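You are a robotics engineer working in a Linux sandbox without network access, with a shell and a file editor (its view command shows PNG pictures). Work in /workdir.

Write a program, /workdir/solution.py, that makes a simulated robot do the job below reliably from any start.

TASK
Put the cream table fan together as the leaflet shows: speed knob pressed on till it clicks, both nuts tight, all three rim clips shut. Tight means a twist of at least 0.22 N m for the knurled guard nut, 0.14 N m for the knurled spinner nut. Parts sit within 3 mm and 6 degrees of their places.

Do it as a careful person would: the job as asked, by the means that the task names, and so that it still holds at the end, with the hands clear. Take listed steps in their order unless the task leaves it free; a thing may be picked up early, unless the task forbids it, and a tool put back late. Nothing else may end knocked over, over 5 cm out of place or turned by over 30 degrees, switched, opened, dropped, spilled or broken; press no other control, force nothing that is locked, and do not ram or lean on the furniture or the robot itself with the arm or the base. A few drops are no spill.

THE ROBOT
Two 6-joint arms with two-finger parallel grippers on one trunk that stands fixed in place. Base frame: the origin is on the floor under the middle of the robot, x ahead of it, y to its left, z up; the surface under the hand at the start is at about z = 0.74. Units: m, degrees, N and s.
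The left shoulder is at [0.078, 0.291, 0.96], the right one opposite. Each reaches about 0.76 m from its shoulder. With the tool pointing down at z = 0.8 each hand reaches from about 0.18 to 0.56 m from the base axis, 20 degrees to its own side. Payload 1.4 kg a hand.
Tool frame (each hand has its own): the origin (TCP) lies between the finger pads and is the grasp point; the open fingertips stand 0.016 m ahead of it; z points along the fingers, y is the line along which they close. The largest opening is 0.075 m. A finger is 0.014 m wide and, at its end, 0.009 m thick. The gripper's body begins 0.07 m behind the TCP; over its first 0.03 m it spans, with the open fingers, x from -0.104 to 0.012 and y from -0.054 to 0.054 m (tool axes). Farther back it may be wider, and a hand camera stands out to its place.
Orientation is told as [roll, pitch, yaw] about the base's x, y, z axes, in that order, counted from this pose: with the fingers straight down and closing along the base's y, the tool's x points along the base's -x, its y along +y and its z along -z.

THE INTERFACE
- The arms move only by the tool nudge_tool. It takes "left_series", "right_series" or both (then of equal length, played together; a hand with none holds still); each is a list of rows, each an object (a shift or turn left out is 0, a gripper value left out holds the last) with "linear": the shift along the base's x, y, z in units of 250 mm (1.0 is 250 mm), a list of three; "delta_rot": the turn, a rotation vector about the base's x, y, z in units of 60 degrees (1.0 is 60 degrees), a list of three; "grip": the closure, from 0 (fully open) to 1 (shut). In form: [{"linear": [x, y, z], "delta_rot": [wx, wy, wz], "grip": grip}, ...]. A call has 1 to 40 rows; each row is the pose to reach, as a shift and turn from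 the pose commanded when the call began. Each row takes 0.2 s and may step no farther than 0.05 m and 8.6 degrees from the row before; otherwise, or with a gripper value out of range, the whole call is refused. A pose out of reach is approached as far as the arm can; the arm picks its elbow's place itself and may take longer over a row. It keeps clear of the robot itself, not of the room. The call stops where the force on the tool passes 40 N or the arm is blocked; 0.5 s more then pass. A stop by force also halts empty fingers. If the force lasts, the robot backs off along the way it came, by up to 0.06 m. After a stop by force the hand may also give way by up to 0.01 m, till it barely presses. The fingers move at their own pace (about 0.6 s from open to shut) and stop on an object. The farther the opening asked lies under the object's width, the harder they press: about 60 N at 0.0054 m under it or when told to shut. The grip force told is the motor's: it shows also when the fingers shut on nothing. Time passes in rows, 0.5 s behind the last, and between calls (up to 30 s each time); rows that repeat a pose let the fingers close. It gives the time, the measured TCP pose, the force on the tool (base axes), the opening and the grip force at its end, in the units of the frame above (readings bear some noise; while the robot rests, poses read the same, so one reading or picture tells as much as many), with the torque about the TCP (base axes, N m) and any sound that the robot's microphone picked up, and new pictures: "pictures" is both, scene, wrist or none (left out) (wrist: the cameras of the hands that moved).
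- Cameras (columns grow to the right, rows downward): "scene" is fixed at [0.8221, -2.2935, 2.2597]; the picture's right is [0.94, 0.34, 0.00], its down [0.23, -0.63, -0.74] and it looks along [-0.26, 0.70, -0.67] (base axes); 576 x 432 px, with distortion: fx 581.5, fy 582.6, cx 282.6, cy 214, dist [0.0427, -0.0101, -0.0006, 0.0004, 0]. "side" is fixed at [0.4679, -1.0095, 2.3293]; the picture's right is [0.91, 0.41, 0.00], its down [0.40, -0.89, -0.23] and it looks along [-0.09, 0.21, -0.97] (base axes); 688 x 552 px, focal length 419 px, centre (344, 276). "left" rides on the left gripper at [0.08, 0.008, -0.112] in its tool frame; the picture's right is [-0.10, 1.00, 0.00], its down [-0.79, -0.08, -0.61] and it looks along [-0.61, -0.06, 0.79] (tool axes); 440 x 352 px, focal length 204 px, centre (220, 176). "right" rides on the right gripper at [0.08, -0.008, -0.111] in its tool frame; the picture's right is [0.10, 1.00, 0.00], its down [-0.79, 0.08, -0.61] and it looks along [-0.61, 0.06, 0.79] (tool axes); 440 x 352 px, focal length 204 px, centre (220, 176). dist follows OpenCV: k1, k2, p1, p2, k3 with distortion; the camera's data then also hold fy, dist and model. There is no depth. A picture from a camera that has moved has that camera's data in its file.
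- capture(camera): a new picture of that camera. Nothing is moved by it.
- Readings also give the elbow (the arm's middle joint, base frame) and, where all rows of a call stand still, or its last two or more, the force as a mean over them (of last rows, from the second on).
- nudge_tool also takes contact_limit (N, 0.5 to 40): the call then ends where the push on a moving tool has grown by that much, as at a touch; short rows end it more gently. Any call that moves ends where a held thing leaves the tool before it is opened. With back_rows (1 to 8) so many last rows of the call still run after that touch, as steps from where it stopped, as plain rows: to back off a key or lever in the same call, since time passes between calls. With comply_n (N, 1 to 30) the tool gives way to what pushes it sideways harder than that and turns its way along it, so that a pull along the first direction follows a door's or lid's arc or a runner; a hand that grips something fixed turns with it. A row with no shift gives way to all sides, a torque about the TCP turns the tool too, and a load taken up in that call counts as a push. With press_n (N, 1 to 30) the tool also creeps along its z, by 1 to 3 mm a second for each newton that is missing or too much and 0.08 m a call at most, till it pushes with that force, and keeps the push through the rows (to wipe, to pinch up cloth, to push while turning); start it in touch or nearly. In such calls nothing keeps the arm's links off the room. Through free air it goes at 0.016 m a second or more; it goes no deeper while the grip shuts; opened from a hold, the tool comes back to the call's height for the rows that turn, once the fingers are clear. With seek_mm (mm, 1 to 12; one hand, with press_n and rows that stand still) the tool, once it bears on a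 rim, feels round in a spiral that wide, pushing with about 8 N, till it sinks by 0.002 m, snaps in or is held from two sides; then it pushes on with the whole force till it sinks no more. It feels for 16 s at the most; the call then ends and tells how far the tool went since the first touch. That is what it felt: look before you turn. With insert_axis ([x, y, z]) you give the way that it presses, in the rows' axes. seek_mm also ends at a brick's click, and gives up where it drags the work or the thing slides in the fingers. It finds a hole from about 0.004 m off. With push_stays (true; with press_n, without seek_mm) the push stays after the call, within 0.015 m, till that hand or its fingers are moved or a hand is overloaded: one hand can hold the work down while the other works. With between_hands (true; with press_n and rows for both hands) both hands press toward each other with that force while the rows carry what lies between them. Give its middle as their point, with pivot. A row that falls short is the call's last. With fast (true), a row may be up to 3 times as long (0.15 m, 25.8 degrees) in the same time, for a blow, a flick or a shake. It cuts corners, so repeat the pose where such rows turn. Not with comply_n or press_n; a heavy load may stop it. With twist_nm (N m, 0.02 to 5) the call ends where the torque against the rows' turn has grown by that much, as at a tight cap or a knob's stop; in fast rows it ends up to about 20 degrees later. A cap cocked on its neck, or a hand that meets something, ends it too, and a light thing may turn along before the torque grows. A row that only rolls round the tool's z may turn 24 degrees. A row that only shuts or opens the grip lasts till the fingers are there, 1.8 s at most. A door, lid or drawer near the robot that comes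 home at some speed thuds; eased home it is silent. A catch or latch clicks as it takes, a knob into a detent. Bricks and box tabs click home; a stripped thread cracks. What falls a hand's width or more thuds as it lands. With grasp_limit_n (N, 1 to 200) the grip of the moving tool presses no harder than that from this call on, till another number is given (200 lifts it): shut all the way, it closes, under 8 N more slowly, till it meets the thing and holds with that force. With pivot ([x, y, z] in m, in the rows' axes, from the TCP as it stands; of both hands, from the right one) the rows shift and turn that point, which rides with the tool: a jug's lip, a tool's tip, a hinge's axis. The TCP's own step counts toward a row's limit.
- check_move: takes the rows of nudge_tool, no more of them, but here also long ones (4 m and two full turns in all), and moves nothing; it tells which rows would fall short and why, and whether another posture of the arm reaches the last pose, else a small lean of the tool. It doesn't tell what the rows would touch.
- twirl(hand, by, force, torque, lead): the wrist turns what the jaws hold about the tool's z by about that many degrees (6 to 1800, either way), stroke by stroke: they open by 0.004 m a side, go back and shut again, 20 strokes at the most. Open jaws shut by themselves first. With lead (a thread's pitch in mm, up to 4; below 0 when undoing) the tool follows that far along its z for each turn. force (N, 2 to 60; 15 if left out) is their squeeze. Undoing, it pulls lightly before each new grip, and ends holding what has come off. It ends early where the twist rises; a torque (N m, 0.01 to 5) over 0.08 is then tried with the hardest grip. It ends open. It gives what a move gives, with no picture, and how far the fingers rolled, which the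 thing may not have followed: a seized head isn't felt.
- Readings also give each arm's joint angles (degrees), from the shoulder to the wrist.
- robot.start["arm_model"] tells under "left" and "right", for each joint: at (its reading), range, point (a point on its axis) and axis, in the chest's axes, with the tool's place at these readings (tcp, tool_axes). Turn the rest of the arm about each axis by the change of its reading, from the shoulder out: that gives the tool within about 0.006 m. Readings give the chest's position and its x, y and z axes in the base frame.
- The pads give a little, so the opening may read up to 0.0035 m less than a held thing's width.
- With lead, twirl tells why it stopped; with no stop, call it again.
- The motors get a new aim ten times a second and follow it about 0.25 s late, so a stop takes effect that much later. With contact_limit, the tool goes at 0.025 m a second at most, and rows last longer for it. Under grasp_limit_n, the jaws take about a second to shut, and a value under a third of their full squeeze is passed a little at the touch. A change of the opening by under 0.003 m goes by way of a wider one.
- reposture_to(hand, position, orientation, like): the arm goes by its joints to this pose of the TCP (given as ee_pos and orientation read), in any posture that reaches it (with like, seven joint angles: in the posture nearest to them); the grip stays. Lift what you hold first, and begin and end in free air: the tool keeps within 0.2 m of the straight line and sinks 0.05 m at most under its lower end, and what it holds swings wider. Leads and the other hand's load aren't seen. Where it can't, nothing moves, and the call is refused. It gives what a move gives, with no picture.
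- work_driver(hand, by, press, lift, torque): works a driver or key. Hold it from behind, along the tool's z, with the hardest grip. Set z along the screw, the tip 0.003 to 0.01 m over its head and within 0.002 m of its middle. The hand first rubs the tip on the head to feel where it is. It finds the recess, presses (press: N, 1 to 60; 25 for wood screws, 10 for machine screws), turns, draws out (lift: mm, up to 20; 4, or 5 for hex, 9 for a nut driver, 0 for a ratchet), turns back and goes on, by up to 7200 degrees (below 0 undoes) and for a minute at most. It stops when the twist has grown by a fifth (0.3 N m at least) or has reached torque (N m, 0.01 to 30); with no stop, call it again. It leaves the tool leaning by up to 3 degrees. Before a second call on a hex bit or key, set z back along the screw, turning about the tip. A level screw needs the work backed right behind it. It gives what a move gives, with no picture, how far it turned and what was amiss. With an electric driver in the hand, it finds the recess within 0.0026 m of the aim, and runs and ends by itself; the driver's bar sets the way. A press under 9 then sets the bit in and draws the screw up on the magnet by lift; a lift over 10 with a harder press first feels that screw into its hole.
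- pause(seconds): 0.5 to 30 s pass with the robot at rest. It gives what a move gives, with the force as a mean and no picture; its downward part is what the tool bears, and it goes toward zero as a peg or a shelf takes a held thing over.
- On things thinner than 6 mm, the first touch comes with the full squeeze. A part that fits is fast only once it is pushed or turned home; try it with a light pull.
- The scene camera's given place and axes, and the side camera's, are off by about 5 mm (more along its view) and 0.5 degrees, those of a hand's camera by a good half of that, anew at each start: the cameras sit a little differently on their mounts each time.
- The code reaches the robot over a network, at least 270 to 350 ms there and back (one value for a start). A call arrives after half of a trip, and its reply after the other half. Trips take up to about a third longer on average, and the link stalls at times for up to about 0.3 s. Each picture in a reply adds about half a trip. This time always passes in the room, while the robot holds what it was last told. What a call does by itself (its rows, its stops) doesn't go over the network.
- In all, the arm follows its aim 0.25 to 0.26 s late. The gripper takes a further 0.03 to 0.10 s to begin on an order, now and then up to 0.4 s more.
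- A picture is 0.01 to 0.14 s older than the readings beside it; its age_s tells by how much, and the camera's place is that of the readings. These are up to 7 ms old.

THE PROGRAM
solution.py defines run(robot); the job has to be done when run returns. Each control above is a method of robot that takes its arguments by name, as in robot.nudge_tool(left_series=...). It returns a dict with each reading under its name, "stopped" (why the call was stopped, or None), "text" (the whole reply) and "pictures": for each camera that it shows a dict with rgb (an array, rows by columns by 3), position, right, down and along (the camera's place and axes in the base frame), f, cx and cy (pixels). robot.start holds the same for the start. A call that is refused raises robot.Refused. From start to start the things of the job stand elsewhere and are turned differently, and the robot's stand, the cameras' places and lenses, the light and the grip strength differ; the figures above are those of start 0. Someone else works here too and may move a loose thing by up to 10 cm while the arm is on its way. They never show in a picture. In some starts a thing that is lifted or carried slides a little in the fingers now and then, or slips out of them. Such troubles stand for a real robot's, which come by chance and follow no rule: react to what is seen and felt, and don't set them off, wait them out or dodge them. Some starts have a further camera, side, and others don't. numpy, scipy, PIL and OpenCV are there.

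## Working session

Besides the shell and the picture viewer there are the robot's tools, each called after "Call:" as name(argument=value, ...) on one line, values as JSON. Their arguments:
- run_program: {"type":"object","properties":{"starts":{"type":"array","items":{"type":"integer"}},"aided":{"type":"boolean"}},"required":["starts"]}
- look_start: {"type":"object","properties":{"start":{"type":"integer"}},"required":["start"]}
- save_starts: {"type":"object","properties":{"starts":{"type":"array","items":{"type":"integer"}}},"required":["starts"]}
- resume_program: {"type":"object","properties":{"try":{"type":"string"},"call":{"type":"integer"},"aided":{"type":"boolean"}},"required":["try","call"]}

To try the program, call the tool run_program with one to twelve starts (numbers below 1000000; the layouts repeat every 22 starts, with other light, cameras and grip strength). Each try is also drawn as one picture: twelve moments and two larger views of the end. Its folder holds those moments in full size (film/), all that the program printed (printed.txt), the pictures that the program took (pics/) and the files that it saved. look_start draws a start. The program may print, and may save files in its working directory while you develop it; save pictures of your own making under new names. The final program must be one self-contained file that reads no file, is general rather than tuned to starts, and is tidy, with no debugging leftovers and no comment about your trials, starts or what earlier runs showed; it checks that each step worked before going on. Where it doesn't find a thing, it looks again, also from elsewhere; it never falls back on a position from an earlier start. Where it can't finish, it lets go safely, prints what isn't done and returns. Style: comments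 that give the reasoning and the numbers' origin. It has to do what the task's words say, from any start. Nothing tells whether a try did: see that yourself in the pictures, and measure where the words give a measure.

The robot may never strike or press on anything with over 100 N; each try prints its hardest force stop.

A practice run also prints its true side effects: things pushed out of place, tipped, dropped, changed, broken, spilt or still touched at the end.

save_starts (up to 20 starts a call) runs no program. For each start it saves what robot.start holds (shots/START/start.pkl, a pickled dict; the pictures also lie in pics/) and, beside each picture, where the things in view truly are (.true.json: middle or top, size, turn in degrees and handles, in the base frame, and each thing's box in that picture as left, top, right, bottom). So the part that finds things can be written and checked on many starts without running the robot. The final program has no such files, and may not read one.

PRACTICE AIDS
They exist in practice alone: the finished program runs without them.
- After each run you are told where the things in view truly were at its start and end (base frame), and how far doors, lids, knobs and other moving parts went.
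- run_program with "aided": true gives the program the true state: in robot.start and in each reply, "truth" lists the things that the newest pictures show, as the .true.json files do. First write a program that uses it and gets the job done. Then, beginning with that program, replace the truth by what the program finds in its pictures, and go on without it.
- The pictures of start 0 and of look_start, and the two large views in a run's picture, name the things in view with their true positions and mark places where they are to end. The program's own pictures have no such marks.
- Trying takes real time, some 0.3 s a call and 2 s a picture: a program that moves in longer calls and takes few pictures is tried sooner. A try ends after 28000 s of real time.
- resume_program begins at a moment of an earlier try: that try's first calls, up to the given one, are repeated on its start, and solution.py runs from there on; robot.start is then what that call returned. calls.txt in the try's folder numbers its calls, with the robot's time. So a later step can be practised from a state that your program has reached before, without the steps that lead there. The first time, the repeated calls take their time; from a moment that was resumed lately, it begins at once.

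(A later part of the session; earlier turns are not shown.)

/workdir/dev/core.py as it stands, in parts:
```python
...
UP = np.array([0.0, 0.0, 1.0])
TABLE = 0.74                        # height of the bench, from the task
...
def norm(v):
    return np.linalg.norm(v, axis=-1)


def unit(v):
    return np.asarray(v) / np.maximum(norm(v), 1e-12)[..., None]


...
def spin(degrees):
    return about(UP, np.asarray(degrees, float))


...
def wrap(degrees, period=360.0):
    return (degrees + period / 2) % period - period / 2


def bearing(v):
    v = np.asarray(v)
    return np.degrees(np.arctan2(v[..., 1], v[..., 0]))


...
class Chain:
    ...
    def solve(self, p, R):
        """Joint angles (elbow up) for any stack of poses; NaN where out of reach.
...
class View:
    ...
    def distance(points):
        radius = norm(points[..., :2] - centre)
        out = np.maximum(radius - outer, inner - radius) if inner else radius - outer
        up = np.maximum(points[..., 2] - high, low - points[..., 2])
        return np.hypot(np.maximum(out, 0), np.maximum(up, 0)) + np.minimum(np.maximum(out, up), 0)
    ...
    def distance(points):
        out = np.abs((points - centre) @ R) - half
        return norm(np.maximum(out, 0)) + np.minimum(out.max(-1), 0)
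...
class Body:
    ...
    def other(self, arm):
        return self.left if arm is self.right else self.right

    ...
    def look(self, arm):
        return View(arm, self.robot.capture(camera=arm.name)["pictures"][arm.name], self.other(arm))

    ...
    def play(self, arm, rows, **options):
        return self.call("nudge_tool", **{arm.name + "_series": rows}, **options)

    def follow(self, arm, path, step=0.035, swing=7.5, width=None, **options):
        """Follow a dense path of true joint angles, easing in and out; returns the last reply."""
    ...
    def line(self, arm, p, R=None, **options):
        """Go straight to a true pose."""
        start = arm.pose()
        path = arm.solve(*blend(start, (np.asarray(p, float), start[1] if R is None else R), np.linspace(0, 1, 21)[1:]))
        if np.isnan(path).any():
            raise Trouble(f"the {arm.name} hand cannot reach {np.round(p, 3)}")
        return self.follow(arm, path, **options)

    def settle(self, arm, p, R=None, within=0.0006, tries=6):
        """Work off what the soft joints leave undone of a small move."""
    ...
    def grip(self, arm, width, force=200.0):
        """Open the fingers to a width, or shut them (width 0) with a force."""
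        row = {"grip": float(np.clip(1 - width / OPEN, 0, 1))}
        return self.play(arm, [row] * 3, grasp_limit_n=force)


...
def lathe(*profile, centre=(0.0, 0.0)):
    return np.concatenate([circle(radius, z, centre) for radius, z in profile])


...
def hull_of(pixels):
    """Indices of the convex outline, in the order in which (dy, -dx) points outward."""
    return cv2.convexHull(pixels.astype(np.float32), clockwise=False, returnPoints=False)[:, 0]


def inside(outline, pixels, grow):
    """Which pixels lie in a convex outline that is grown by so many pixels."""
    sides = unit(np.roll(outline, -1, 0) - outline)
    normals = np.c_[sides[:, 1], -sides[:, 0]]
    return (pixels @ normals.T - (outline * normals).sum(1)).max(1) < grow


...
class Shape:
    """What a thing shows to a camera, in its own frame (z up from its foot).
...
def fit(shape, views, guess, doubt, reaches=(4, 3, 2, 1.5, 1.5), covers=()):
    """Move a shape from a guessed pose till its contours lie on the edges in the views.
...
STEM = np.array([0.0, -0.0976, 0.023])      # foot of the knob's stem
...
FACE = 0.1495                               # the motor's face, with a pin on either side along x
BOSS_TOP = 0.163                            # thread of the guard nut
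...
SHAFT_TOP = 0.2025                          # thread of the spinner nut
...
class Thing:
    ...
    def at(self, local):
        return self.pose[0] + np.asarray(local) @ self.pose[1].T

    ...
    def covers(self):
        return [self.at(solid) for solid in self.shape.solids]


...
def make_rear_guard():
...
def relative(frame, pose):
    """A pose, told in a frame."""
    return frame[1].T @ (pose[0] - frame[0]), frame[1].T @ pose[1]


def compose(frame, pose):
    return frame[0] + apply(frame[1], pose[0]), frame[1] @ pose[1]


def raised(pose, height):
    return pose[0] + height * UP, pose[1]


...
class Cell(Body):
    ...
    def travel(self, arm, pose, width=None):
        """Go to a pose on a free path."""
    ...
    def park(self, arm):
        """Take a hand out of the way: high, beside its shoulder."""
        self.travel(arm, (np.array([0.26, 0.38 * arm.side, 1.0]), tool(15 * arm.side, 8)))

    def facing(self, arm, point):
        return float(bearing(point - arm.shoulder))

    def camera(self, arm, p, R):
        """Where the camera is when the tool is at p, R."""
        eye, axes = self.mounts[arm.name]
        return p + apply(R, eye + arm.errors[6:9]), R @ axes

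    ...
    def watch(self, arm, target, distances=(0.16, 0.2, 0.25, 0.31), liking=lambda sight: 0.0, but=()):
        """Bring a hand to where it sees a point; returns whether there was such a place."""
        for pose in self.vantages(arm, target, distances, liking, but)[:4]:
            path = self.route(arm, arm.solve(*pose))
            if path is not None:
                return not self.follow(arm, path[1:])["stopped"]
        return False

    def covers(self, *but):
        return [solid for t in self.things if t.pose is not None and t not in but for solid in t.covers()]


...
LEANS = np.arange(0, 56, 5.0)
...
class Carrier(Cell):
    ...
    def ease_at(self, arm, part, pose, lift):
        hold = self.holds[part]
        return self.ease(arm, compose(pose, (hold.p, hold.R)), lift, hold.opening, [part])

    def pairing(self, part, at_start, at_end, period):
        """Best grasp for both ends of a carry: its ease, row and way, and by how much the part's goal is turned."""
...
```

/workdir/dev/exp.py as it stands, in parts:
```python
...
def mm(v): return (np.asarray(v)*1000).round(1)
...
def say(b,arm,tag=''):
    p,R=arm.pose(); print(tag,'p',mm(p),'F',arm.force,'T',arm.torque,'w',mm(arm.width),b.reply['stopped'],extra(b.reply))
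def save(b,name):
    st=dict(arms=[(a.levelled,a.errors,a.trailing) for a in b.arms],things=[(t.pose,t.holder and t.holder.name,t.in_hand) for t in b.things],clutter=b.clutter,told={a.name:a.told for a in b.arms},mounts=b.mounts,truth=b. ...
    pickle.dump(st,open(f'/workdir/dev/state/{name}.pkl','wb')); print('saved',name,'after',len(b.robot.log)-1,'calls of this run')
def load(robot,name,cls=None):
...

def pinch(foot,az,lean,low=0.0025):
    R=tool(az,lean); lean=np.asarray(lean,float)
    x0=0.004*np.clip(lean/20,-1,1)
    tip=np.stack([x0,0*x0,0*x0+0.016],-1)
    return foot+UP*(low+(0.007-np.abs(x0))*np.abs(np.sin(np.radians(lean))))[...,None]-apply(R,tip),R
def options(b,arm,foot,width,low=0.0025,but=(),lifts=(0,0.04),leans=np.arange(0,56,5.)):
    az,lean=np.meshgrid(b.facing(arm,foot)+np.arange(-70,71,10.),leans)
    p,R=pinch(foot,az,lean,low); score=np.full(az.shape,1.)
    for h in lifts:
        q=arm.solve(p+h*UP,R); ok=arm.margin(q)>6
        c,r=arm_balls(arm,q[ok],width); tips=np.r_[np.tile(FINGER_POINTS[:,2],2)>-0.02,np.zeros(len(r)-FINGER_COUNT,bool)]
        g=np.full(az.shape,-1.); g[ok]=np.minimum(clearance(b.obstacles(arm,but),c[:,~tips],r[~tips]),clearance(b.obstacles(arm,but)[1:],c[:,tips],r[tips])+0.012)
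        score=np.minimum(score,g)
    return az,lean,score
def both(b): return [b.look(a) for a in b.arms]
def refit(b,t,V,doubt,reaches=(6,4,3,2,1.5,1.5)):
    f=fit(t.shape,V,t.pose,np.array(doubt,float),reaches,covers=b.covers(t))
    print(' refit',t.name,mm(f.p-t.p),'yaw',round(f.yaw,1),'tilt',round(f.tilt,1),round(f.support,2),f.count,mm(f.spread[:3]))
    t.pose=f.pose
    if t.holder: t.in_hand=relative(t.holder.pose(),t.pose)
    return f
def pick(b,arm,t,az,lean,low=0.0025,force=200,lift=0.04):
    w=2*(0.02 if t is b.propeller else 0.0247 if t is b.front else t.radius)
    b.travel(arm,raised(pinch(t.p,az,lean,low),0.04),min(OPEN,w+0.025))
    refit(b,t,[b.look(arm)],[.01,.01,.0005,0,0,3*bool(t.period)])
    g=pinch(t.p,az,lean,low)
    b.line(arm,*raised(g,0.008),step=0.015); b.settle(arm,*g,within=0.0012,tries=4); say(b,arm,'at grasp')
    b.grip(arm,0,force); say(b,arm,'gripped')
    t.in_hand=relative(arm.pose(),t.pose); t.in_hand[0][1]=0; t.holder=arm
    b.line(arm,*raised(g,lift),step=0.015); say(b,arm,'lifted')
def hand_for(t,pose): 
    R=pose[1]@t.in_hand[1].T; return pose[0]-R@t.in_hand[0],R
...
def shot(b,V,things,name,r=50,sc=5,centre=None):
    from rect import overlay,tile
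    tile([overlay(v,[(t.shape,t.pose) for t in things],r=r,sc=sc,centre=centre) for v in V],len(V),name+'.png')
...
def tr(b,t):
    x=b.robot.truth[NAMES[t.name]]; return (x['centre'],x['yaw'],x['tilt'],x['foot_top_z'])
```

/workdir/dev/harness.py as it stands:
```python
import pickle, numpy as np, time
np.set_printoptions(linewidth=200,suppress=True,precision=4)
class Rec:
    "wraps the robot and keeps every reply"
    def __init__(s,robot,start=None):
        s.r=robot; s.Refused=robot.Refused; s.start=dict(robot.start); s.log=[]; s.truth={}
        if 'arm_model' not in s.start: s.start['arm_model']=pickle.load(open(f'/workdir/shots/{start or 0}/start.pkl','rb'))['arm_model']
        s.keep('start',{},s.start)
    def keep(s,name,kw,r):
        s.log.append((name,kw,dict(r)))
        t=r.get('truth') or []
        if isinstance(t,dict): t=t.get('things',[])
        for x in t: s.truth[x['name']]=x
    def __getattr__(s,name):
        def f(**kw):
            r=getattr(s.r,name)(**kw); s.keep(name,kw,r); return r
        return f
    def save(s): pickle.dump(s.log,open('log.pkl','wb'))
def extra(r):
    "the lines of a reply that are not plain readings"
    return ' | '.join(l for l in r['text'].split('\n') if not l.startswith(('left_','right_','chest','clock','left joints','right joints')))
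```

```bash
cd /workdir && cat > dev/steps.py <<'EOF'
"draft steps for the experiments"
from exp import *
def head_shape():
    g=make_rear_guard().shape
    return Shape(marks=[m+FACE*UP for m in g.marks]+[lathe((0.0036,0.172),(0.0036,SHAFT_TOP))],rings=[(r+FACE*UP,k) for r,k in g.rings])
HEAD=head_shape()
class D(Carrier):
    mounted=()
    def refan(b,V,reaches=(3,2,1.5)):
        old=b.fan.pose
        if b.rear in b.mounted:
            f=fit(HEAD,V,old,np.array([.002,.002,.001,0,0,1]),reaches,covers=b.covers(b.fan,b.rear)); b.fan.pose=f.pose
            print(' head',mm(f.p-old[0]),round(f.yaw,1),round(f.support,2),f.count)
        else: refit(b,b.fan,V,[.002,.002,.001,0,0,.5],reaches)
        for t in b.mounted: t.pose=compose(b.fan.pose,relative(old,t.pose))
    def fetch(b,part,loc,lift,per,arms=None):
        seat=(b.fan.at(loc),b.fan.pose[1]); best=[]
        for arm in arms or b.arms:
            m,row,way,sh=b.pairing(part,b.ease_at(arm,part,part.pose,0.04),b.ease_at(arm,part,seat,lift),per); best.append((m+0.1*(arm is b.right),arm,row,way,sh))
        m,arm,row,way,sh=max(best,key=lambda x:x[0]); print(part.name,arm.name,m,row,way,sh); assert m>0
        H=b.holds[part]; G=H.pose(row,way)
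        b.travel(arm,raised(compose(part.pose,G),0.04),H.opening)
        refit(b,part,[b.look(arm)],[.01,.01,.0005,0,0,3*bool(part.period)]); P=compose(part.pose,G)
        b.line(arm,*raised(P,0.008),step=0.015); b.settle(arm,*P,within=0.0012,tries=4)
        b.grip(arm,0,H.force); say(b,arm,'gripped')
        part.in_hand=relative(arm.pose(),part.pose); part.holder=arm
        if H.low: part.in_hand[0][1]=0
        b.line(arm,*raised(P,0.045),step=0.015)
        refit(b,part,[b.look(arm)],[.003,.003,.003,4,4,4*bool(part.period)],(10,8,6,4,3,2,1.5))
        return arm,sh,LEANS[row%12]
    def bring(b,arm,part,loc,sh,lift,gap,pitch=-0.5):
        seat=lambda h:(b.fan.at(loc)+h*UP,spin(b.fan.yaw+sh)); o=b.other(arm)
        b.travel(arm,b.hand_for(part,seat(lift+0.01)))
        refit(b,part,[b.look(arm)],[.002,.002,.002,2,2,2*bool(part.period)])
        b.settle(arm,*b.hand_for(part,seat(lift)),within=0.002)
        b.line(arm,*b.hand_for(part,seat(gap+0.005)),step=0.008)
        own=b.camera(arm,*arm.pose())[0]; own=unit((seat(0)[0]-own)*[1,1,0])
        print('watch',b.watch(o,seat(gap)[0],liking=lambda s:-abs(s@own)-abs(s[:,2]-pitch),but=[part,b.fan,b.rear]))
        for i in range(2):
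            V=both(b); b.refan(V); refit(b,part,V,[.002,.002,.002,2,2,2*bool(part.period)],(4,3,2,1.5))
            print(b.settle(arm,*b.hand_for(part,seat(gap)),within=0.0007),mm(part.p-seat(0)[0]))
        shot(b,V,[part,b.fan],part.name.replace(' ','_'),r=80,sc=4)
        return seat
    def let_go(b,arm,part,width=None,park=True):
        part.holder=None; b.mounted=(*b.mounted,part); b.grip(arm,width or b.holds[part].opening); p,R=arm.pose(); b.line(arm,p-0.03*R[:,2]+0.01*UP,step=0.015)
        if park: b.park(b.other(arm)); b.park(arm)
    def do_knob(b):
        arm,sh,_=b.fetch(b.knob,STEM,0.03,None); seat=b.bring(arm,b.knob,STEM,sh,0.025,0.014,-0.35)
        b.play(arm,[{}]*10,press_n=15,seek_mm=4,insert_axis=[0,0,-1]); say(b,arm,'seek'); b.let_go(arm,b.knob)
    def do_rear(b):
        g=b.rear; arm,sh,_=b.fetch(g,[0,0,FACE],0.07,180); seat=b.bring(arm,g,[0,0,FACE],sh,0.065,0.018,-0.7)
        for h in (0.012,0.005,0.001,-0.001): b.line(arm,*b.hand_for(g,seat(h)),step=0.002)
        b.let_go(arm,g,0.02); print(tr(b,g))
    def screw(b,arm,n,lean,low,sign,count,force=20,dz=-0.001,span=50,**kw):
        az=b.facing(arm,b.fan.p); foot=lambda:np.r_[b.fan.p[:2],n.p[2]]
        pose=lambda A:compose((foot(),np.eye(3)),pinch(az+A,lean,low))
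        def stroke(a0,a1,dz,**kw):
            p,R=pose(np.linspace(a0,a1,40)); p[:,2]+=np.linspace(0,dz,40)
            return b.follow(arm,arm.solve(p,R)[1:],**kw)
        a0=wrap(bearing(arm.pose()[1][:,1])-90-az)
        for k in range(count):
            stroke(a0,-span*sign,dz,swing=6,**kw); say(b,arm,'turned'); a1=wrap(bearing(arm.pose()[1][:,1])-90-az)
            n.holder=None; b.grip(arm,2*n.radius+0.012)
            V=[b.look(arm)]; b.refan(V); n.pose=(np.r_[b.fan.p[:2],n.p[2]],np.eye(3)); refit(b,n,V,[.0005,.0005,.002,2,2,0],(4,3,2,1.5)); print(k,round(a0),round(a1),mm(n.p-b.fan.p),tr(b,n),tr(b,b.fan)[:3])
            if k==count-1: break
            stroke(a1,span*sign,0); b.settle(arm,*pose(span*sign),within=0.001); a0=span*sign
            b.grip(arm,0,force)
EOF
cat > solution.py <<'EOF'
import sys
sys.path.insert(0,'/workdir/dev')
from steps import *
def run(robot):
    b=load(robot,'s1',D)
    try: go(b)
    finally: b.robot.save()
def go(b):
    b.do_rear(); n=b.nut
    arm,sh,lean=b.fetch(n,[0,0,FACE+.002],0.065,None); seat=b.bring(arm,n,[0,0,BOSS_TOP],sh,0.05,0.005,-0.6)
    r=b.play(arm,[{}]*10,press_n=6,seek_mm=3,insert_axis=[0,0,-1]); say(b,arm,'seek'); print(mm(n.p-seat(0)[0]))
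    V=both(b); refit(b,n,V,[.002,.002,.002,2,2,0],(4,3,2,1.5)); shot(b,V,[n,b.rear],'n2',r=70,sc=4); print(mm(n.p-seat(0)[0]),tr(b,n),tr(b,b.fan))
    b.park(b.other(arm))
    b.screw(arm,n,lean,0.003,1,12,span=45)
EOF
```

```text
(no output)
```

Call:
resume_program(try="008_start1", call=55, aided=true)

```text
start 1: the program crashed; ended at 223 s after 58 calls; force stops 0; side effects: tf nut is still touched; picture: runs/015_start1/film.png
truly, at the start (base frame, m): cream table fan middle [0.429, -0.07, 0.841], turned -42.0 degrees; rear guard middle [0.563, -0.206, 0.757], turned -38.0 degrees; blue propeller middle [0.67, -0.009, 0.753], turned 39.0 degrees; front guard middle [0.289, 0.08, 0.768], turned -35.0 degrees; speed knob middle [0.462, 0.11, 0.749], turned 54.0 degrees; knurled guard nut middle [0.514, 0.054, 0.747], turned 136.0 degrees; knurled spinner nut middle [0.354, 0.254, 0.749], turned -148.0 degrees; back rim clip middle [0.349, 0.164, 0.748], turned to 110.0 degrees (shut 0.0, open 110.0); right rim clip middle [0.332, -0.014, 0.748], turned to 110.0 degrees (shut 0.0, open 110.0); left rim clip middle [0.186, 0.09, 0.748], turned to 110.0 degrees (shut 0.0, open 110.0); red plug middle [0.288, 0.285, 0.746], turned -45.0 degrees; red test lead middle [0.181, 0.207, 0.742]; red plug middle [0.26, 0.314, 0.746], turned -45.0 degrees; yellow plug middle [0.232, 0.342, 0.746], turned -45.0 degrees; yellow test lead middle [0.124, 0.263, 0.742]; red plug middle [0.175, 0.398, 0.746], turned -45.0 degrees
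truly, at the end (base frame, m): cream table fan middle [0.429, -0.07, 0.841], turned -42.0 degrees; rear guard middle [0.449, -0.047, 0.907], turned -41.0 degrees; blue propeller middle [0.67, -0.009, 0.753], turned 39.0 degrees; front guard middle [0.289, 0.08, 0.768], turned -35.0 degrees; speed knob middle [0.462, 0.11, 0.749], turned 54.0 degrees; knurled guard nut middle [0.453, -0.052, 0.913], turned -143.0 degrees; knurled spinner nut middle [0.354, 0.254, 0.749], turned -148.0 degrees; leaflet middle [0.748, 0.195, 0.872], turned -43.0 degrees; red plug middle [0.288, 0.285, 0.746], turned -45.0 degrees; red test lead middle [0.181, 0.207, 0.742]; red plug middle [0.26, 0.314, 0.746], turned -45.0 degrees
truly, parts that move: back rim clip turns from 0 (shut) to 110 (open) degrees: 110 at the start, 110 to 110 on the way, 110 at the end; right rim clip turns from 0 (shut) to 110 (open) degrees: 110 at the start, 110 to 110 on the way, 110 at the end; left rim clip turns from 0 (shut) to 110 (open) degrees: 110 at the start, 110 to 110 on the way, 110 at the end
 [0.1 0.1 0.2]
 refit rear guard [-0.1  0.2 -0.3] yaw -43.5 tilt 0.3 0.86 1203 [0.1 0.1 0.1]
0.0006754068456746773 [-0.3 -0.2 18.8]
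([0.449, -0.047, 0.907], -41.0, 0, [0.89, 0.924])
guard nut left 1.2158267304657038 10 12 260.0
 refit guard nut [-1.  -1.7  0.2] yaw 136.0 tilt 0.0 0.69 132 [0.2 0.7 0.3]
gripped p [513.6  52.6 757.4] F [1.1 0.3 0.7] T [0.04 0.01 0.06] w 44.0 None 
 refit guard nut [4.1 7.1 1.7] yaw 136.0 tilt 4.3 0.72 109 [1.  1.6 0.2]
 refit guard nut [ 1.  -0.1 -0.4] yaw -143.6 tilt 0.6 0.84 127 [1.  1.  0.1]
watch True
 head [-0.1  1.3  1.1] -43.5 0.63 854
 refit guard nut [ 2.3 -1.  -0.2] yaw -143.3 tilt 0.5 0.79 121 [0.7 0.6 0.1]
0.0004948812414416329 [-0.3  0.1  5.4]
 head [0.2 0.2 0.2] -43.4 0.61 812
 refit guard nut [-0.2 -0.   0.9] yaw -143.6 tilt 2.9 0.84 124 [0.7 0.9 0.1]
0.0006107011953377495 [0.  0.5 5.2]
seek p [440.3 -54.6 918.4] F [ 1.  -0.5  6. ] T [ 0.17 -0.04  0.02] w 44.0 None the left tool went since the first touch: [0.0004, -0.0001, -0.0018]
[ 3.9 -4.5  0.2]
 refit guard nut [ 0.7 -1.   1.4] yaw -140.8 tilt 13.2 0.36 55 [0.9 1.3 0.3]
[ 4.6 -5.5  1.7] ([0.453, -0.052, 0.913], -143.0, 7, [0.902, 0.925]) ([0.429, -0.07, 0.841], -42.0, 0, [0.74, 0.943])
Traceback (most recent call last):
  File "solution.py", line 6, in run
    try: go(b)
         ~~^^^
  File "solution.py", line 14, in go
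    b.screw(arm,n,lean,0.003,1,12,span=45)
    ~~~~~~~^^^^^^^^^^^^^^^^^^^^^^^^^^^^^^^
  File "/workdir/dev/steps.py", line 62, in screw
    stroke(a0,-span*sign,dz,swing=6,**kw); say(b,arm,'turned'); a1=wrap(bearing(arm.pose()[1][:,1])-90-az)
    ~~~~~~^^^^^^^^^^^^^^^^^^^^^^^^^^^^^^^
  File "/workdir/dev/steps.py", line 58, in stroke
    p,R=pose(np.linspace(a0,a1,40)); p[:,2]+=np.linspace(0,dz,40)
        ~~~~^^^^^^^^^^^^^^^^^^^^^^^
  File "/workdir/dev/steps.py", line 56, in <lambda>
    pose=lambda A:compose((foot(),np.eye(3)),pinch(az+A,lean,low))
                                             ~~~~~^^^^^^^^^^^^^^^
  File "/workdir/dev/exp.py", line 49, in pinch
    return foot+UP*(low+(0.007-np.abs(x0))*np.abs(np.sin(np.radians(lean))))[...,None]-apply(R,tip),R
           ~~~~^~~~~~~~~~~~~~~~~~~~~~~~~~~~~~~~~~~~~~~~~~~~~~~~~~~~~~~~~~~~~~~~~~~~~~~
ValueError: operands could not be broadcast together with shapes (40,) (3,)
```

```bash
cd /workdir/runs/015_start1 && python3 -c "
import cv2,numpy as np
cv2.imwrite('/workdir/pics/a.png',np.vstack([cv2.resize(cv2.imread(f),(1200,600)) for f in ('guard_nut.png','n2.png')]))"
```

```text
(no output)
```

View /workdir/pics/a.png

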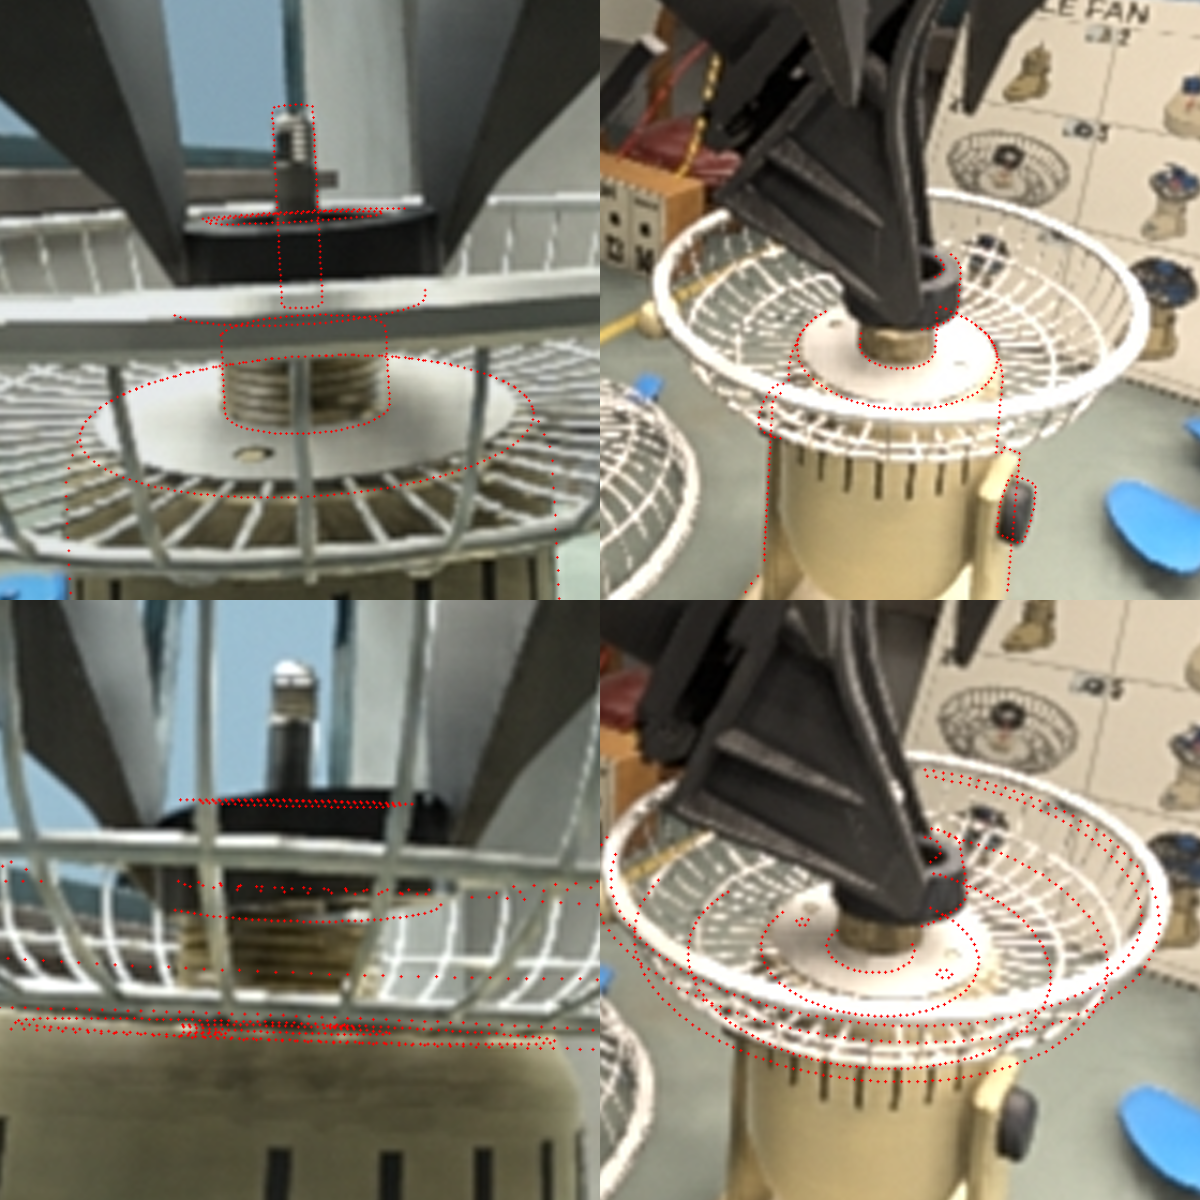

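```bash
cd /workdir && python3 - <<'EOF'
import pickle,numpy as np
for r in ('009_start1','015_start1'):
    L=pickle.load(open(f'/workdir/runs/{r}/log.pkl','rb'))
    for i,(n,k,x) in enumerate(L):
        if 'seek_mm' in k:
            h='left' if 'left_series' in k else 'right'
            for y in (L[i-1][2],x): print(y['clock'],y[h+'_ee_pos'],y[h+'_orientation'],y[h+'_wrist_force'],y[h+'_joint angles'])
            print(x['text'][-700:])
EOF
grep -n "" runs/015_start1/printed.txt | head -30 | cut -c1-200
```

```text
146.9 [0.3766, -0.1153, 0.8043] [0.3, -38.1, 37.9] [0.7, 1.0, -0.3] [28.3, 15.9, 0.0, 137.8, -11.3, 83.8, -7.6]
152.5 [0.3768, -0.1149, 0.7903] [0.8, -38.3, 37.3] [1.5, -0.2, -1.2] [28.3, 18.7, 0.0, 138.8, -15.4, 83.6, -7.1]
0.1149, 0.7903]
right_orientation: [0.8, -38.3, 37.3]
right_wrist_force: [1.5, -0.2, -1.2]
right_mean force: [-3.34, -2.83, 8.05]
right_torque: [0.13, 0.15, 0.02]
right_grip_width: 0.0252
right_grasp_force: 60.1
right_joint angles: [28.3, 18.7, 0.0, 138.8, -15.4, 83.6, -7.1]
right_elbow: [0.1536, -0.2502, 1.2116]
right joints allow a turn about the tool's z of: [130.0, -50.0]
the right tool went since the first touch: [-0.0009, -0.0008, -0.0096]
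chest position: [0.0001, 0.0001, 0.9598]
chest axes: [[1.0, 0.0, -0.0001], [0.0, 1.0, 0.0], [0.0001, 0.0, 1.0]]
heard: snap
stopped in row 10 (right hand): it sank and bears again, or is held from two sides; the commanded pose is now the measured one
199.1 [0.4467, -0.044, 0.924] [-12.5, -52.9, -12.1] [-0.5, -0.8, 0.3] [44.4, 22.6, 0.0, 105.0, -0.3, 103.4, 19.3]
217.8 [0.4474, -0.0493, 0.9171] [-24.2, -62.9, 0.1] [1.0, -0.5, 6.0] [45.9, 22.2, 0.0, 117.1, -23.5, 107.5, 20.2]
_grasp_force: 34.5
left_joint angles: [45.9, 22.2, 0.0, 117.1, -23.5, 107.5, 20.2]
left_elbow: [0.1428, 0.2158, 1.2068]
right_ee_pos: [0.4059, -0.1788, 1.0353]
right_orientation: [-0.6, -46.6, 69.6]
right_wrist_force: [-0.2, -0.4, -1.0]
right_mean force: [-0.2, -0.15, 0.0]
right_torque: [-0.02, 0.0, -0.01]
right_grip_width: 0.0205
right_grasp_force: 0.1
right_joint angles: [6.7, 2.4, 0.0, 95.9, 55.3, 50.1, -52.8]
right_elbow: [0.0903, -0.2964, 1.2275]
left joints allow a turn about the tool's z of: [140.0, -90.0]
the left tool went since the first touch: [0.0004, -0.0001, -0.0018]
chest position: [-0.0001, 0.0001, 0.9598]
chest axes: [[1.0, 0.0, 0.0001], [0.0, 1.0, 0.0], [-0.0001, 0.0, 1.0]]
1:rear guard right 2.3000000000000003 2 26 0.0
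2: refit rear guard [-0.8 -0.7  1.4] yaw -39.5 tilt 0.0 0.97 688 [0.2 0.1 0.2]
3:gripped p [ 485.9 -271.4  777. ] F [-0.4 -0.3  0.7] T [ 0.03 -0.09  0.02] w 3.7 None 
4: refit rear guard [-0.8  0.2 -3. ] yaw -39.8 tilt 4.9 0.93 619 [0.3 0.2 0.3]
5: refit rear guard [ 0.2 -0.3 -0.9] yaw -43.8 tilt 1.2 0.91 603 [0.3 0.2 0.2]
6:watch True
7: refit fan [-0.2 -0.4 -0.1] yaw -43.7 tilt 0.0 0.55 470 [0.1 0.1 0.2]
8: refit rear guard [ 0.8  0.7 -0.8] yaw -44.3 tilt 0.3 0.9 1235 [0.1 0.1 0.1]
9:0.0009623122460467119 [-0.4  1.2 17.4]
10: refit fan [ 0.  -0.1 -0.1] yaw -43.5 tilt 0.0 0.49 421 [0.1 0.1 0.2]
11: refit rear guard [-0.1  0.2 -0.3] yaw -43.5 tilt 0.3 0.86 1203 [0.1 0.1 0.1]
12:0.0006754068456746773 [-0.3 -0.2 18.8]
13:([0.449, -0.047, 0.907], -41.0, 0, [0.89, 0.924])
14:guard nut left 1.2158267304657038 10 12 260.0
15: refit guard nut [-1.  -1.7  0.2] yaw 136.0 tilt 0.0 0.69 132 [0.2 0.7 0.3]
16:gripped p [513.6  52.6 757.4] F [1.1 0.3 0.7] T [0.04 0.01 0.06] w 44.0 None 
17: refit guard nut [4.1 7.1 1.7] yaw 136.0 tilt 4.3 0.72 109 [1.  1.6 0.2]
18: refit guard nut [ 1.  -0.1 -0.4] yaw -143.6 tilt 0.6 0.84 127 [1.  1.  0.1]
19:watch True
20: head [-0.1  1.3  1.1] -43.5 0.63 854
21: refit guard nut [ 2.3 -1.  -0.2] yaw -143.3 tilt 0.5 0.79 121 [0.7 0.6 0.1]
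22:0.0004948812414416329 [-0.3  0.1  5.4]
23: head [0.2 0.2 0.2] -43.4 0.61 812
24: refit guard nut [-0.2 -0.   0.9] yaw -143.6 tilt 2.9 0.84 124 [0.7 0.9 0.1]
25:0.0006107011953377495 [0.  0.5 5.2]
26:seek p [440.3 -54.6 918.4] F [ 1.  -0.5  6. ] T [ 0.17 -0.04  0.02] w 44.0 None the left tool went since the first touch: [0.0004, -0.0001, -0.0018]
27:[ 3.9 -4.5  0.2]
28: refit guard nut [ 0.7 -1.   1.4] yaw -140.8 tilt 13.2 0.36 55 [0.9 1.3 0.3]
29:[ 4.6 -5.5  1.7] ([0.453, -0.052, 0.913], -143.0, 7, [0.902, 0.925]) ([0.429, -0.07, 0.841], -42.0, 0, [0.74, 0.943])
30:Traceback (most recent call last):
```

```bash
cd /workdir
python3 - <<'EOF'
s=open('dev/exp.py').read()
s=s.replace("def pinch(foot","def old_pinch(foot").replace("=pinch(foot","=old_pinch(foot").replace("pinch(t.p","old_pinch(t.p")
open('dev/exp.py','w').write(s)
s=open('dev/steps.py').read()
a=s.index("    def fetch("); b=s.index("    def bring(")
s=s[:a]+'''    def plan(b,part,ends,per):
        best=[]
        for arm,e2 in ends.items():
            if e2.max()>0:
                m,row,way,sh=b.pairing(part,b.ease_at(arm,part,part.pose,0.04),e2,per); best.append((m+0.15*(arm is b.right),arm,row,way,sh))
        return max(best,key=lambda x:x[0]) if best else (-1,)
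    def relay(b,part,ends,per):
        old=part.pose; others=[t for t in b.things if t is not part]
        S=np.array([[x,y,TABLE] for x in np.arange(0.25,0.75,0.02) for y in np.arange(-0.3,0.3,0.02)])
        S=S[inside(b.area,S[:,:2],0)]
        free=np.min([t.distance(S+h*UP) for t in others for h in (0.01,0.03)],0)-part.radius
        S,free=S[free>0.02],free[free>0.02]
        S=S[np.argsort(np.abs(norm((S-b.right.shoulder)[:,:2])-0.5)-np.minimum(free,0.06)+0.1*norm(S-old[0]))]
        starts={a:b.ease_at(a,part,old,0.04) for a in b.arms}; best=(0,); tried=0
        for spot in S:
            for arm,e1 in starts.items():
                if e1.max()<=0 or norm((spot-arm.shoulder)[:2])>0.68: continue
                m,row,way,sh=b.pairing(part,e1,b.ease_at(arm,part,(spot,old[1]),0.04),None); tried+=1
                if m<=0: continue
                part.pose=(spot,old[1]@spin(sh)); m2=b.plan(part,ends,per)[0]; part.pose=old
                if m2>0 and m2+0.2*m>best[0]: best=(m2+0.2*m,arm,row,way,(spot,old[1]@spin(sh)))
            if best[0]>2.2 or (best[0]>0 and tried>40): break
        print('relay',tried,best[0],best[1].name,best[2:])
        _,arm,row,way,goal=best; b.pick(arm,part,row,way)
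        b.travel(arm,b.hand_for(part,raised(goal,0.04))); b.line(arm,*b.hand_for(part,raised(goal,0.006)),step=0.01); b.line(arm,*b.hand_for(part,goal),step=0.003)
        b.let_go(arm,part,park=False); b.mounted=b.mounted[:-1]; part.pose=(np.r_[part.p[:2],TABLE],spin(part.yaw)); b.park(arm)
    def pick(b,arm,part,row,way):
        H=b.holds[part]; G=H.pose(row,way)
        b.travel(arm,raised(compose(part.pose,G),0.04),H.opening)
        refit(b,part,[b.look(arm)],[.01,.01,.0015,0,0,3*bool(part.period)]); P=compose(part.pose,G)
        b.line(arm,*raised(P,0.008),step=0.015); b.settle(arm,*P,within=0.0012,tries=4)
        b.look(arm); t0=np.array(tr(b,part)[0])
        b.grip(arm,0,H.force); say(b,arm,'gripped'); b.look(arm); print('moved by grip',mm(tr(b,part)[0]-t0))
        part.in_hand=relative(arm.pose(),part.pose); part.holder=arm
        if H.low: part.in_hand[0][1]=0
        b.line(arm,*raised(P,0.045),step=0.015)
        refit(b,part,[b.look(arm)],[.003,.003,.003,4,4,4*bool(part.period)],(10,8,6,4,3,2,1.5))
    def fetch(b,part,loc,lift,per,arms=None,most=40):
        seat=(b.fan.at(loc),b.fan.pose[1]); H=b.holds[part]
        ends={a:np.where(H.cost<=0.003*most+1e-9,b.ease_at(a,part,seat,lift),-1) for a in arms or b.arms}
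        P=b.plan(part,ends,per)
        if P[0]<1.4: b.relay(part,ends,per); P=b.plan(part,ends,per)
        m,arm,row,way,sh=P; print(part.name,arm.name,m,row,way,sh); assert m>0
        b.pick(arm,part,row,way)
        return arm,sh,LEANS[row%12]
'''+s[b:]
s=s.replace("        b.let_go(arm,g,0.02); print(tr(b,g))","        b.let_go(arm,g,0.02); g.pose=seat(0); print(tr(b,g))")
s+='''
def start(robot):
    b=load(robot,'s1',D); P=np.array([t.p[:2] for t in b.things]); b.area=P[hull_of(P)]; return b
'''
open('dev/steps.py','w').write(s)
EOF
cat > solution.py <<'EOF'
import sys
sys.path.insert(0,'/workdir/dev')
from steps import *
def run(robot):
    b=start(robot)
    try: go(b)
    finally: b.robot.save()
def go(b):
    b.do_rear(); n=b.nut
    arm,sh,lean=b.fetch(n,[0,0,FACE+.002],0.065,None,[b.right]); seat=b.bring(arm,n,[0,0,BOSS_TOP],sh,0.05,0.004,-0.6)
    for h in (0.001,-0.001,-0.003,-0.005):
        b.line(arm,*b.hand_for(n,seat(h)),step=0.002); say(b,arm,'down'); print(mm(n.p-seat(0)[0]))
    V=both(b); refit(b,n,V,[.002,.002,.002,2,2,0],(4,3,2,1.5)); shot(b,V,[n,b.rear],'n2',r=70,sc=4); print(mm(n.p-seat(0)[0]),tr(b,n),tr(b,b.fan))
    b.park(b.other(arm))
    b.screw(arm,n,lean,0.003,1,12,span=45)
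EOF
```

```text
(no output)
```

Call:
resume_program(try="008_start1", call=55, aided=true)

```text
start 1: the program ran to its end; ended at 431 s after 171 calls; force stops 0; side effects: none; picture: runs/016_start1/film.png
truly, at the start (base frame, m): cream table fan middle [0.429, -0.07, 0.841], turned -42.0 degrees; rear guard middle [0.563, -0.206, 0.757], turned -38.0 degrees; blue propeller middle [0.67, -0.009, 0.753], turned 39.0 degrees; front guard middle [0.289, 0.08, 0.768], turned -35.0 degrees; speed knob middle [0.462, 0.11, 0.749], turned 54.0 degrees; knurled guard nut middle [0.514, 0.054, 0.747], turned 136.0 degrees; knurled spinner nut middle [0.354, 0.254, 0.749], turned -148.0 degrees; back rim clip middle [0.349, 0.164, 0.748], turned to 110.0 degrees (shut 0.0, open 110.0); right rim clip middle [0.332, -0.014, 0.748], turned to 110.0 degrees (shut 0.0, open 110.0); left rim clip middle [0.186, 0.09, 0.748], turned to 110.0 degrees (shut 0.0, open 110.0); red plug middle [0.288, 0.285, 0.746], turned -45.0 degrees; red test lead middle [0.181, 0.207, 0.742]; red plug middle [0.26, 0.314, 0.746], turned -45.0 degrees; yellow plug middle [0.232, 0.342, 0.746], turned -45.0 degrees; yellow test lead middle [0.124, 0.263, 0.742]; red plug middle [0.175, 0.398, 0.746], turned -45.0 degrees
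truly, at the end (base frame, m): cream table fan middle [0.429, -0.069, 0.841], turned -42.0 degrees; rear guard middle [0.449, -0.047, 0.907], turned -41.0 degrees; blue propeller middle [0.67, -0.009, 0.753], turned 39.0 degrees; front guard middle [0.289, 0.08, 0.768], turned -35.0 degrees; speed knob middle [0.462, 0.11, 0.749], turned 54.0 degrees; knurled guard nut middle [0.449, -0.047, 0.903], turned -145.0 degrees; knurled spinner nut middle [0.354, 0.254, 0.749], turned -148.0 degrees; right rim clip middle [0.332, -0.014, 0.748], turned to 110.0 degrees (shut 0.0, open 110.0); yellow plug middle [0.232, 0.342, 0.746], turned -45.0 degrees; yellow plug middle [0.203, 0.37, 0.746], turned -45.0 degrees; red plug middle [0.26, 0.314, 0.746], turned -45.0 degrees; red plug middle [0.175, 0.398, 0.746], turned -45.0 degrees; red plug middle [0.288, 0.285, 0.746], turned -45.0 degrees; red test lead middle [0.181, 0.207, 0.742]; leaflet middle [0.748, 0.195, 0.872], turned -43.0 degrees
truly, parts that move: back rim clip turns from 0 (shut) to 110 (open) degrees: 110 at the start, 110 to 110 on the way, 110 at the end; right rim clip turns from 0 (shut) to 110 (open) degrees: 110 at the start, 110 to 110 on the way, 110 at the end; left rim clip turns from 0 (shut) to 110 (open) degrees: 110 at the start, 110 to 110 on the way, 110 at the end
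.069, 0.841], -42.0, 0)
turned p [443.5 -54.8 919.5] F [-1.7 -0.5  0.1] T [0.13 0.01 0.06] w 42.8 None 
 head [ 0.2 -0.5 -0.2] -44.3 0.83 530
 refit guard nut [ 0.1 -0.1 -0.5] yaw -0.0 tilt 0.8 0.89 165 [0.4 0.2 0.4]
4 45 -45 [  0.1  -0.1 156.6] ([0.449, -0.047, 0.906], 124.0, 0, [0.898, 0.913]) ([0.429, -0.069, 0.841], -42.0, 0)
turned p [443.3 -54.9 918.7] F [-1.3 -1.4 -0.5] T [ 0.07 -0.01  0.06] w 43.0 None 
 head [-0.   0.1 -0. ] -44.3 0.85 535
 refit guard nut [ 0.1 -0.1 -0.3] yaw -0.0 tilt 0.6 0.86 160 [0.4 0.2 0.4]
5 45 -45 [  0.1  -0.1 156.3] ([0.449, -0.047, 0.905], 34.0, 0, [0.898, 0.913]) ([0.429, -0.069, 0.841], -42.0, 0)
turned p [443.4 -55.  917.8] F [ 0.3 -0.5  0.3] T [-0.03  0.03  0.01] w 43.0 None 
 head [ 0.  -0.2  0.2] -44.2 0.83 524
 refit guard nut [ 0.  -0.  -0.1] yaw -0.0 tilt 0.6 0.86 160 [0.4 0.2 0.4]
6 45 -45 [  0.  -0. 156.] ([0.449, -0.047, 0.905], -55.0, 0, [0.897, 0.912]) ([0.429, -0.069, 0.841], -42.0, 0)
turned p [442.4 -54.5 918.1] F [ 0.1 -0.1  0.7] T [-0.06  0.1   0.07] w 43.1 None 
 head [-0.1  0.2 -0.2] -44.1 0.81 505
 refit guard nut [ 0.1 -0.1 -0.6] yaw -0.0 tilt 0.6 0.9 163 [0.4 0.2 0.4]
7 45 -45 [  0.1  -0.1 155.7] ([0.449, -0.047, 0.905], -145.0, 0, [0.897, 0.912]) ([0.429, -0.069, 0.841], -42.0, 0)
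turned p [443.3 -54.4 916.1] F [-1.3 -1.6 -1. ] T [ 0.22 -0.06  0.06] w 42.9 None 
 head [-0.1  0.3  0.3] -43.9 0.82 507
 refit guard nut [ 0.1 -0.   0. ] yaw -0.0 tilt 0.7 0.86 159 [0.4 0.2 0.4]
8 45 -45 [  0.1  -0.  155.4] ([0.449, -0.047, 0.904], 125.0, 0, [0.897, 0.912]) ([0.429, -0.069, 0.841], -42.0, 0)
turned p [443.2 -54.1 917.3] F [-0.8 -1.2 -0.8] T [ 0.05 -0.1   0.05] w 43.2 None 
 head [ 0.1 -0.3 -0.1] -44.0 0.8 499
 refit guard nut [ 0.  -0.  -0.3] yaw 0.0 tilt 0.7 0.86 156 [0.4 0.2 0.4]
9 45 -45 [  0.   -0.  155.2] ([0.449, -0.047, 0.904], 35.0, 0, [0.897, 0.912]) ([0.429, -0.069, 0.841], -42.0, 0)
turned p [443.  -54.6 916.9] F [-1.8 -1.6  0.1] T [ 0.16 -0.12  0.  ] w 42.9 None 
 head [ 0.3 -0.5  0.1] -44.0 0.82 502
 refit guard nut [-0.  -0.  -0.2] yaw 0.0 tilt 0.6 0.85 156 [0.4 0.2 0.4]
10 45 -45 [ -0.   -0.  154.8] ([0.449, -0.047, 0.904], -55.0, 0, [0.896, 0.911]) ([0.429, -0.069, 0.841], -42.0, 0)
turned p [441.5 -54.2 914.2] F [-2.8 -2.5 -0.6] T [0.08 0.08 0.02] w 43.0 None 
 head [-0.2  0.5 -0.2] -44.0 0.8 483
 refit guard nut [ 0.1 -0.1 -0.5] yaw -0.0 tilt 0.3 0.87 158 [0.4 0.2 0.4]
11 45 -45 [  0.1  -0.1 154.5] ([0.449, -0.047, 0.903], -145.0, 0, [0.896, 0.911]) ([0.429, -0.069, 0.841], -42.0, 0)
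```

```bash
cd /workdir && cat $(ls -d runs/* | tail -1)/printed.txt | cut -c1-220 | head -40
```

```text
rear guard right 2.35 2 26 0.0
 refit rear guard [-1.  -0.8  1.6] yaw -39.2 tilt 0.0 0.97 688 [0.2 0.1 0.2]
gripped p [ 485.8 -271.4  777. ] F [-1.4 -0.6  0.4] T [ 0.06 -0.08  0.  ] w 4.0 None 
moved by grip [1. 1. 0.]
 refit rear guard [-0.9 -0.1 -4.4] yaw -39.6 tilt 5.3 0.93 616 [0.3 0.2 0.3]
 refit rear guard [ 0.1  0.4 -0.5] yaw -43.9 tilt 0.9 0.91 599 [0.3 0.2 0.2]
watch True
 refit fan [ 0.  -1.9  0.9] yaw -43.6 tilt 0.0 0.47 398 [0.1 0.1 0.2]
 refit rear guard [ 0.4  1.1 -1.9] yaw -44.2 tilt 0.7 0.58 797 [0.1 0.1 0.1]
0.0006613737928782809 [-0.4 -0.3 17.2]
 refit fan [ 0.   0.2 -0.4] yaw -43.6 tilt 0.0 0.47 413 [0.1 0.1 0.2]
 refit rear guard [-0.3  0.7  0.4] yaw -43.7 tilt 0.5 0.68 956 [0.1 0.1 0.1]
0.0006925019380826559 [-0.4  0.1 18.6]
([0.449, -0.047, 0.907], -41.0, 0, [0.89, 0.924])
relay 32 2.059558820644964 left (np.int64(10), np.int64(12), (array([0.41, 0.14, 0.74]), array([[-0.829 , -0.5592, -0.    ],
       [ 0.5592, -0.829 ,  0.    ],
       [-0.    , -0.    ,  1.    ]])))
 refit guard nut [-1.  -1.4  0.5] yaw 136.0 tilt 0.0 0.69 132 [0.3 0.9 0.4]
gripped p [512.   54.4 758.6] F [ 0.4 -0.1  0.7] T [0.02 0.01 0.01] w 44.1 None 
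moved by grip [-1.  0.  0.]
 refit guard nut [4.4 7.2 2. ] yaw 136.1 tilt 4.9 0.6 92 [0.8 1.6 0.3]
guard nut right 1.807999890357676 4 23 170.0
 refit guard nut [ 0.8 -5.1  0.2] yaw 146.4 tilt 0.0 0.83 160 [0.8 0.3 1. ]
gripped p [409.8 134.1 761.8] F [ 0.   0.3 -0.1] T [0.02 0.01 0.01] w 42.8 None 
moved by grip [0. 2. 0.]
 refit guard nut [-2.   1.2 -1.5] yaw 146.3 tilt 1.8 0.83 146 [0.8 0.4 0.7]
 refit guard nut [-0.2  0.1  0.4] yaw 126.5 tilt 0.5 0.84 147 [0.8 0.2 0.7]
watch True
 head [0.4 0.6 1.5] -43.7 0.8 961
 refit guard nut [-1.2 -0.2  0.8] yaw 126.2 tilt 1.1 0.81 143 [0.7 0.2 0.6]
0.0008991388670617032 [-0.1 -0.2  3.1]
 head [-0.6  0.5 -0.1] -43.8 0.82 978
 refit guard nut [-1.   0.   0.6] yaw 126.4 tilt 1.1 0.83 144 [0.5 0.2 0.5]
0.0003032536115851133 [0.1 0.1 4.3]
down p [446.5 -55.6 929.2] F [ 0.1 -0.1 -0.9] T [-0.01  0.01  0.04] w 42.8 None 
[-0.6 -0.4  3. ]
down p [447.5 -54.6 928.8] F [0.  0.  0.3] T [0.   0.01 0.02] w 42.8 None 
[0.5 0.7 2.6]
down p [447.6 -55.  924.3] F [ 0.  -0.4  0.9] T [0.   0.   0.07] w 42.8 None 
[ 0.6  0.3 -1.9]
```

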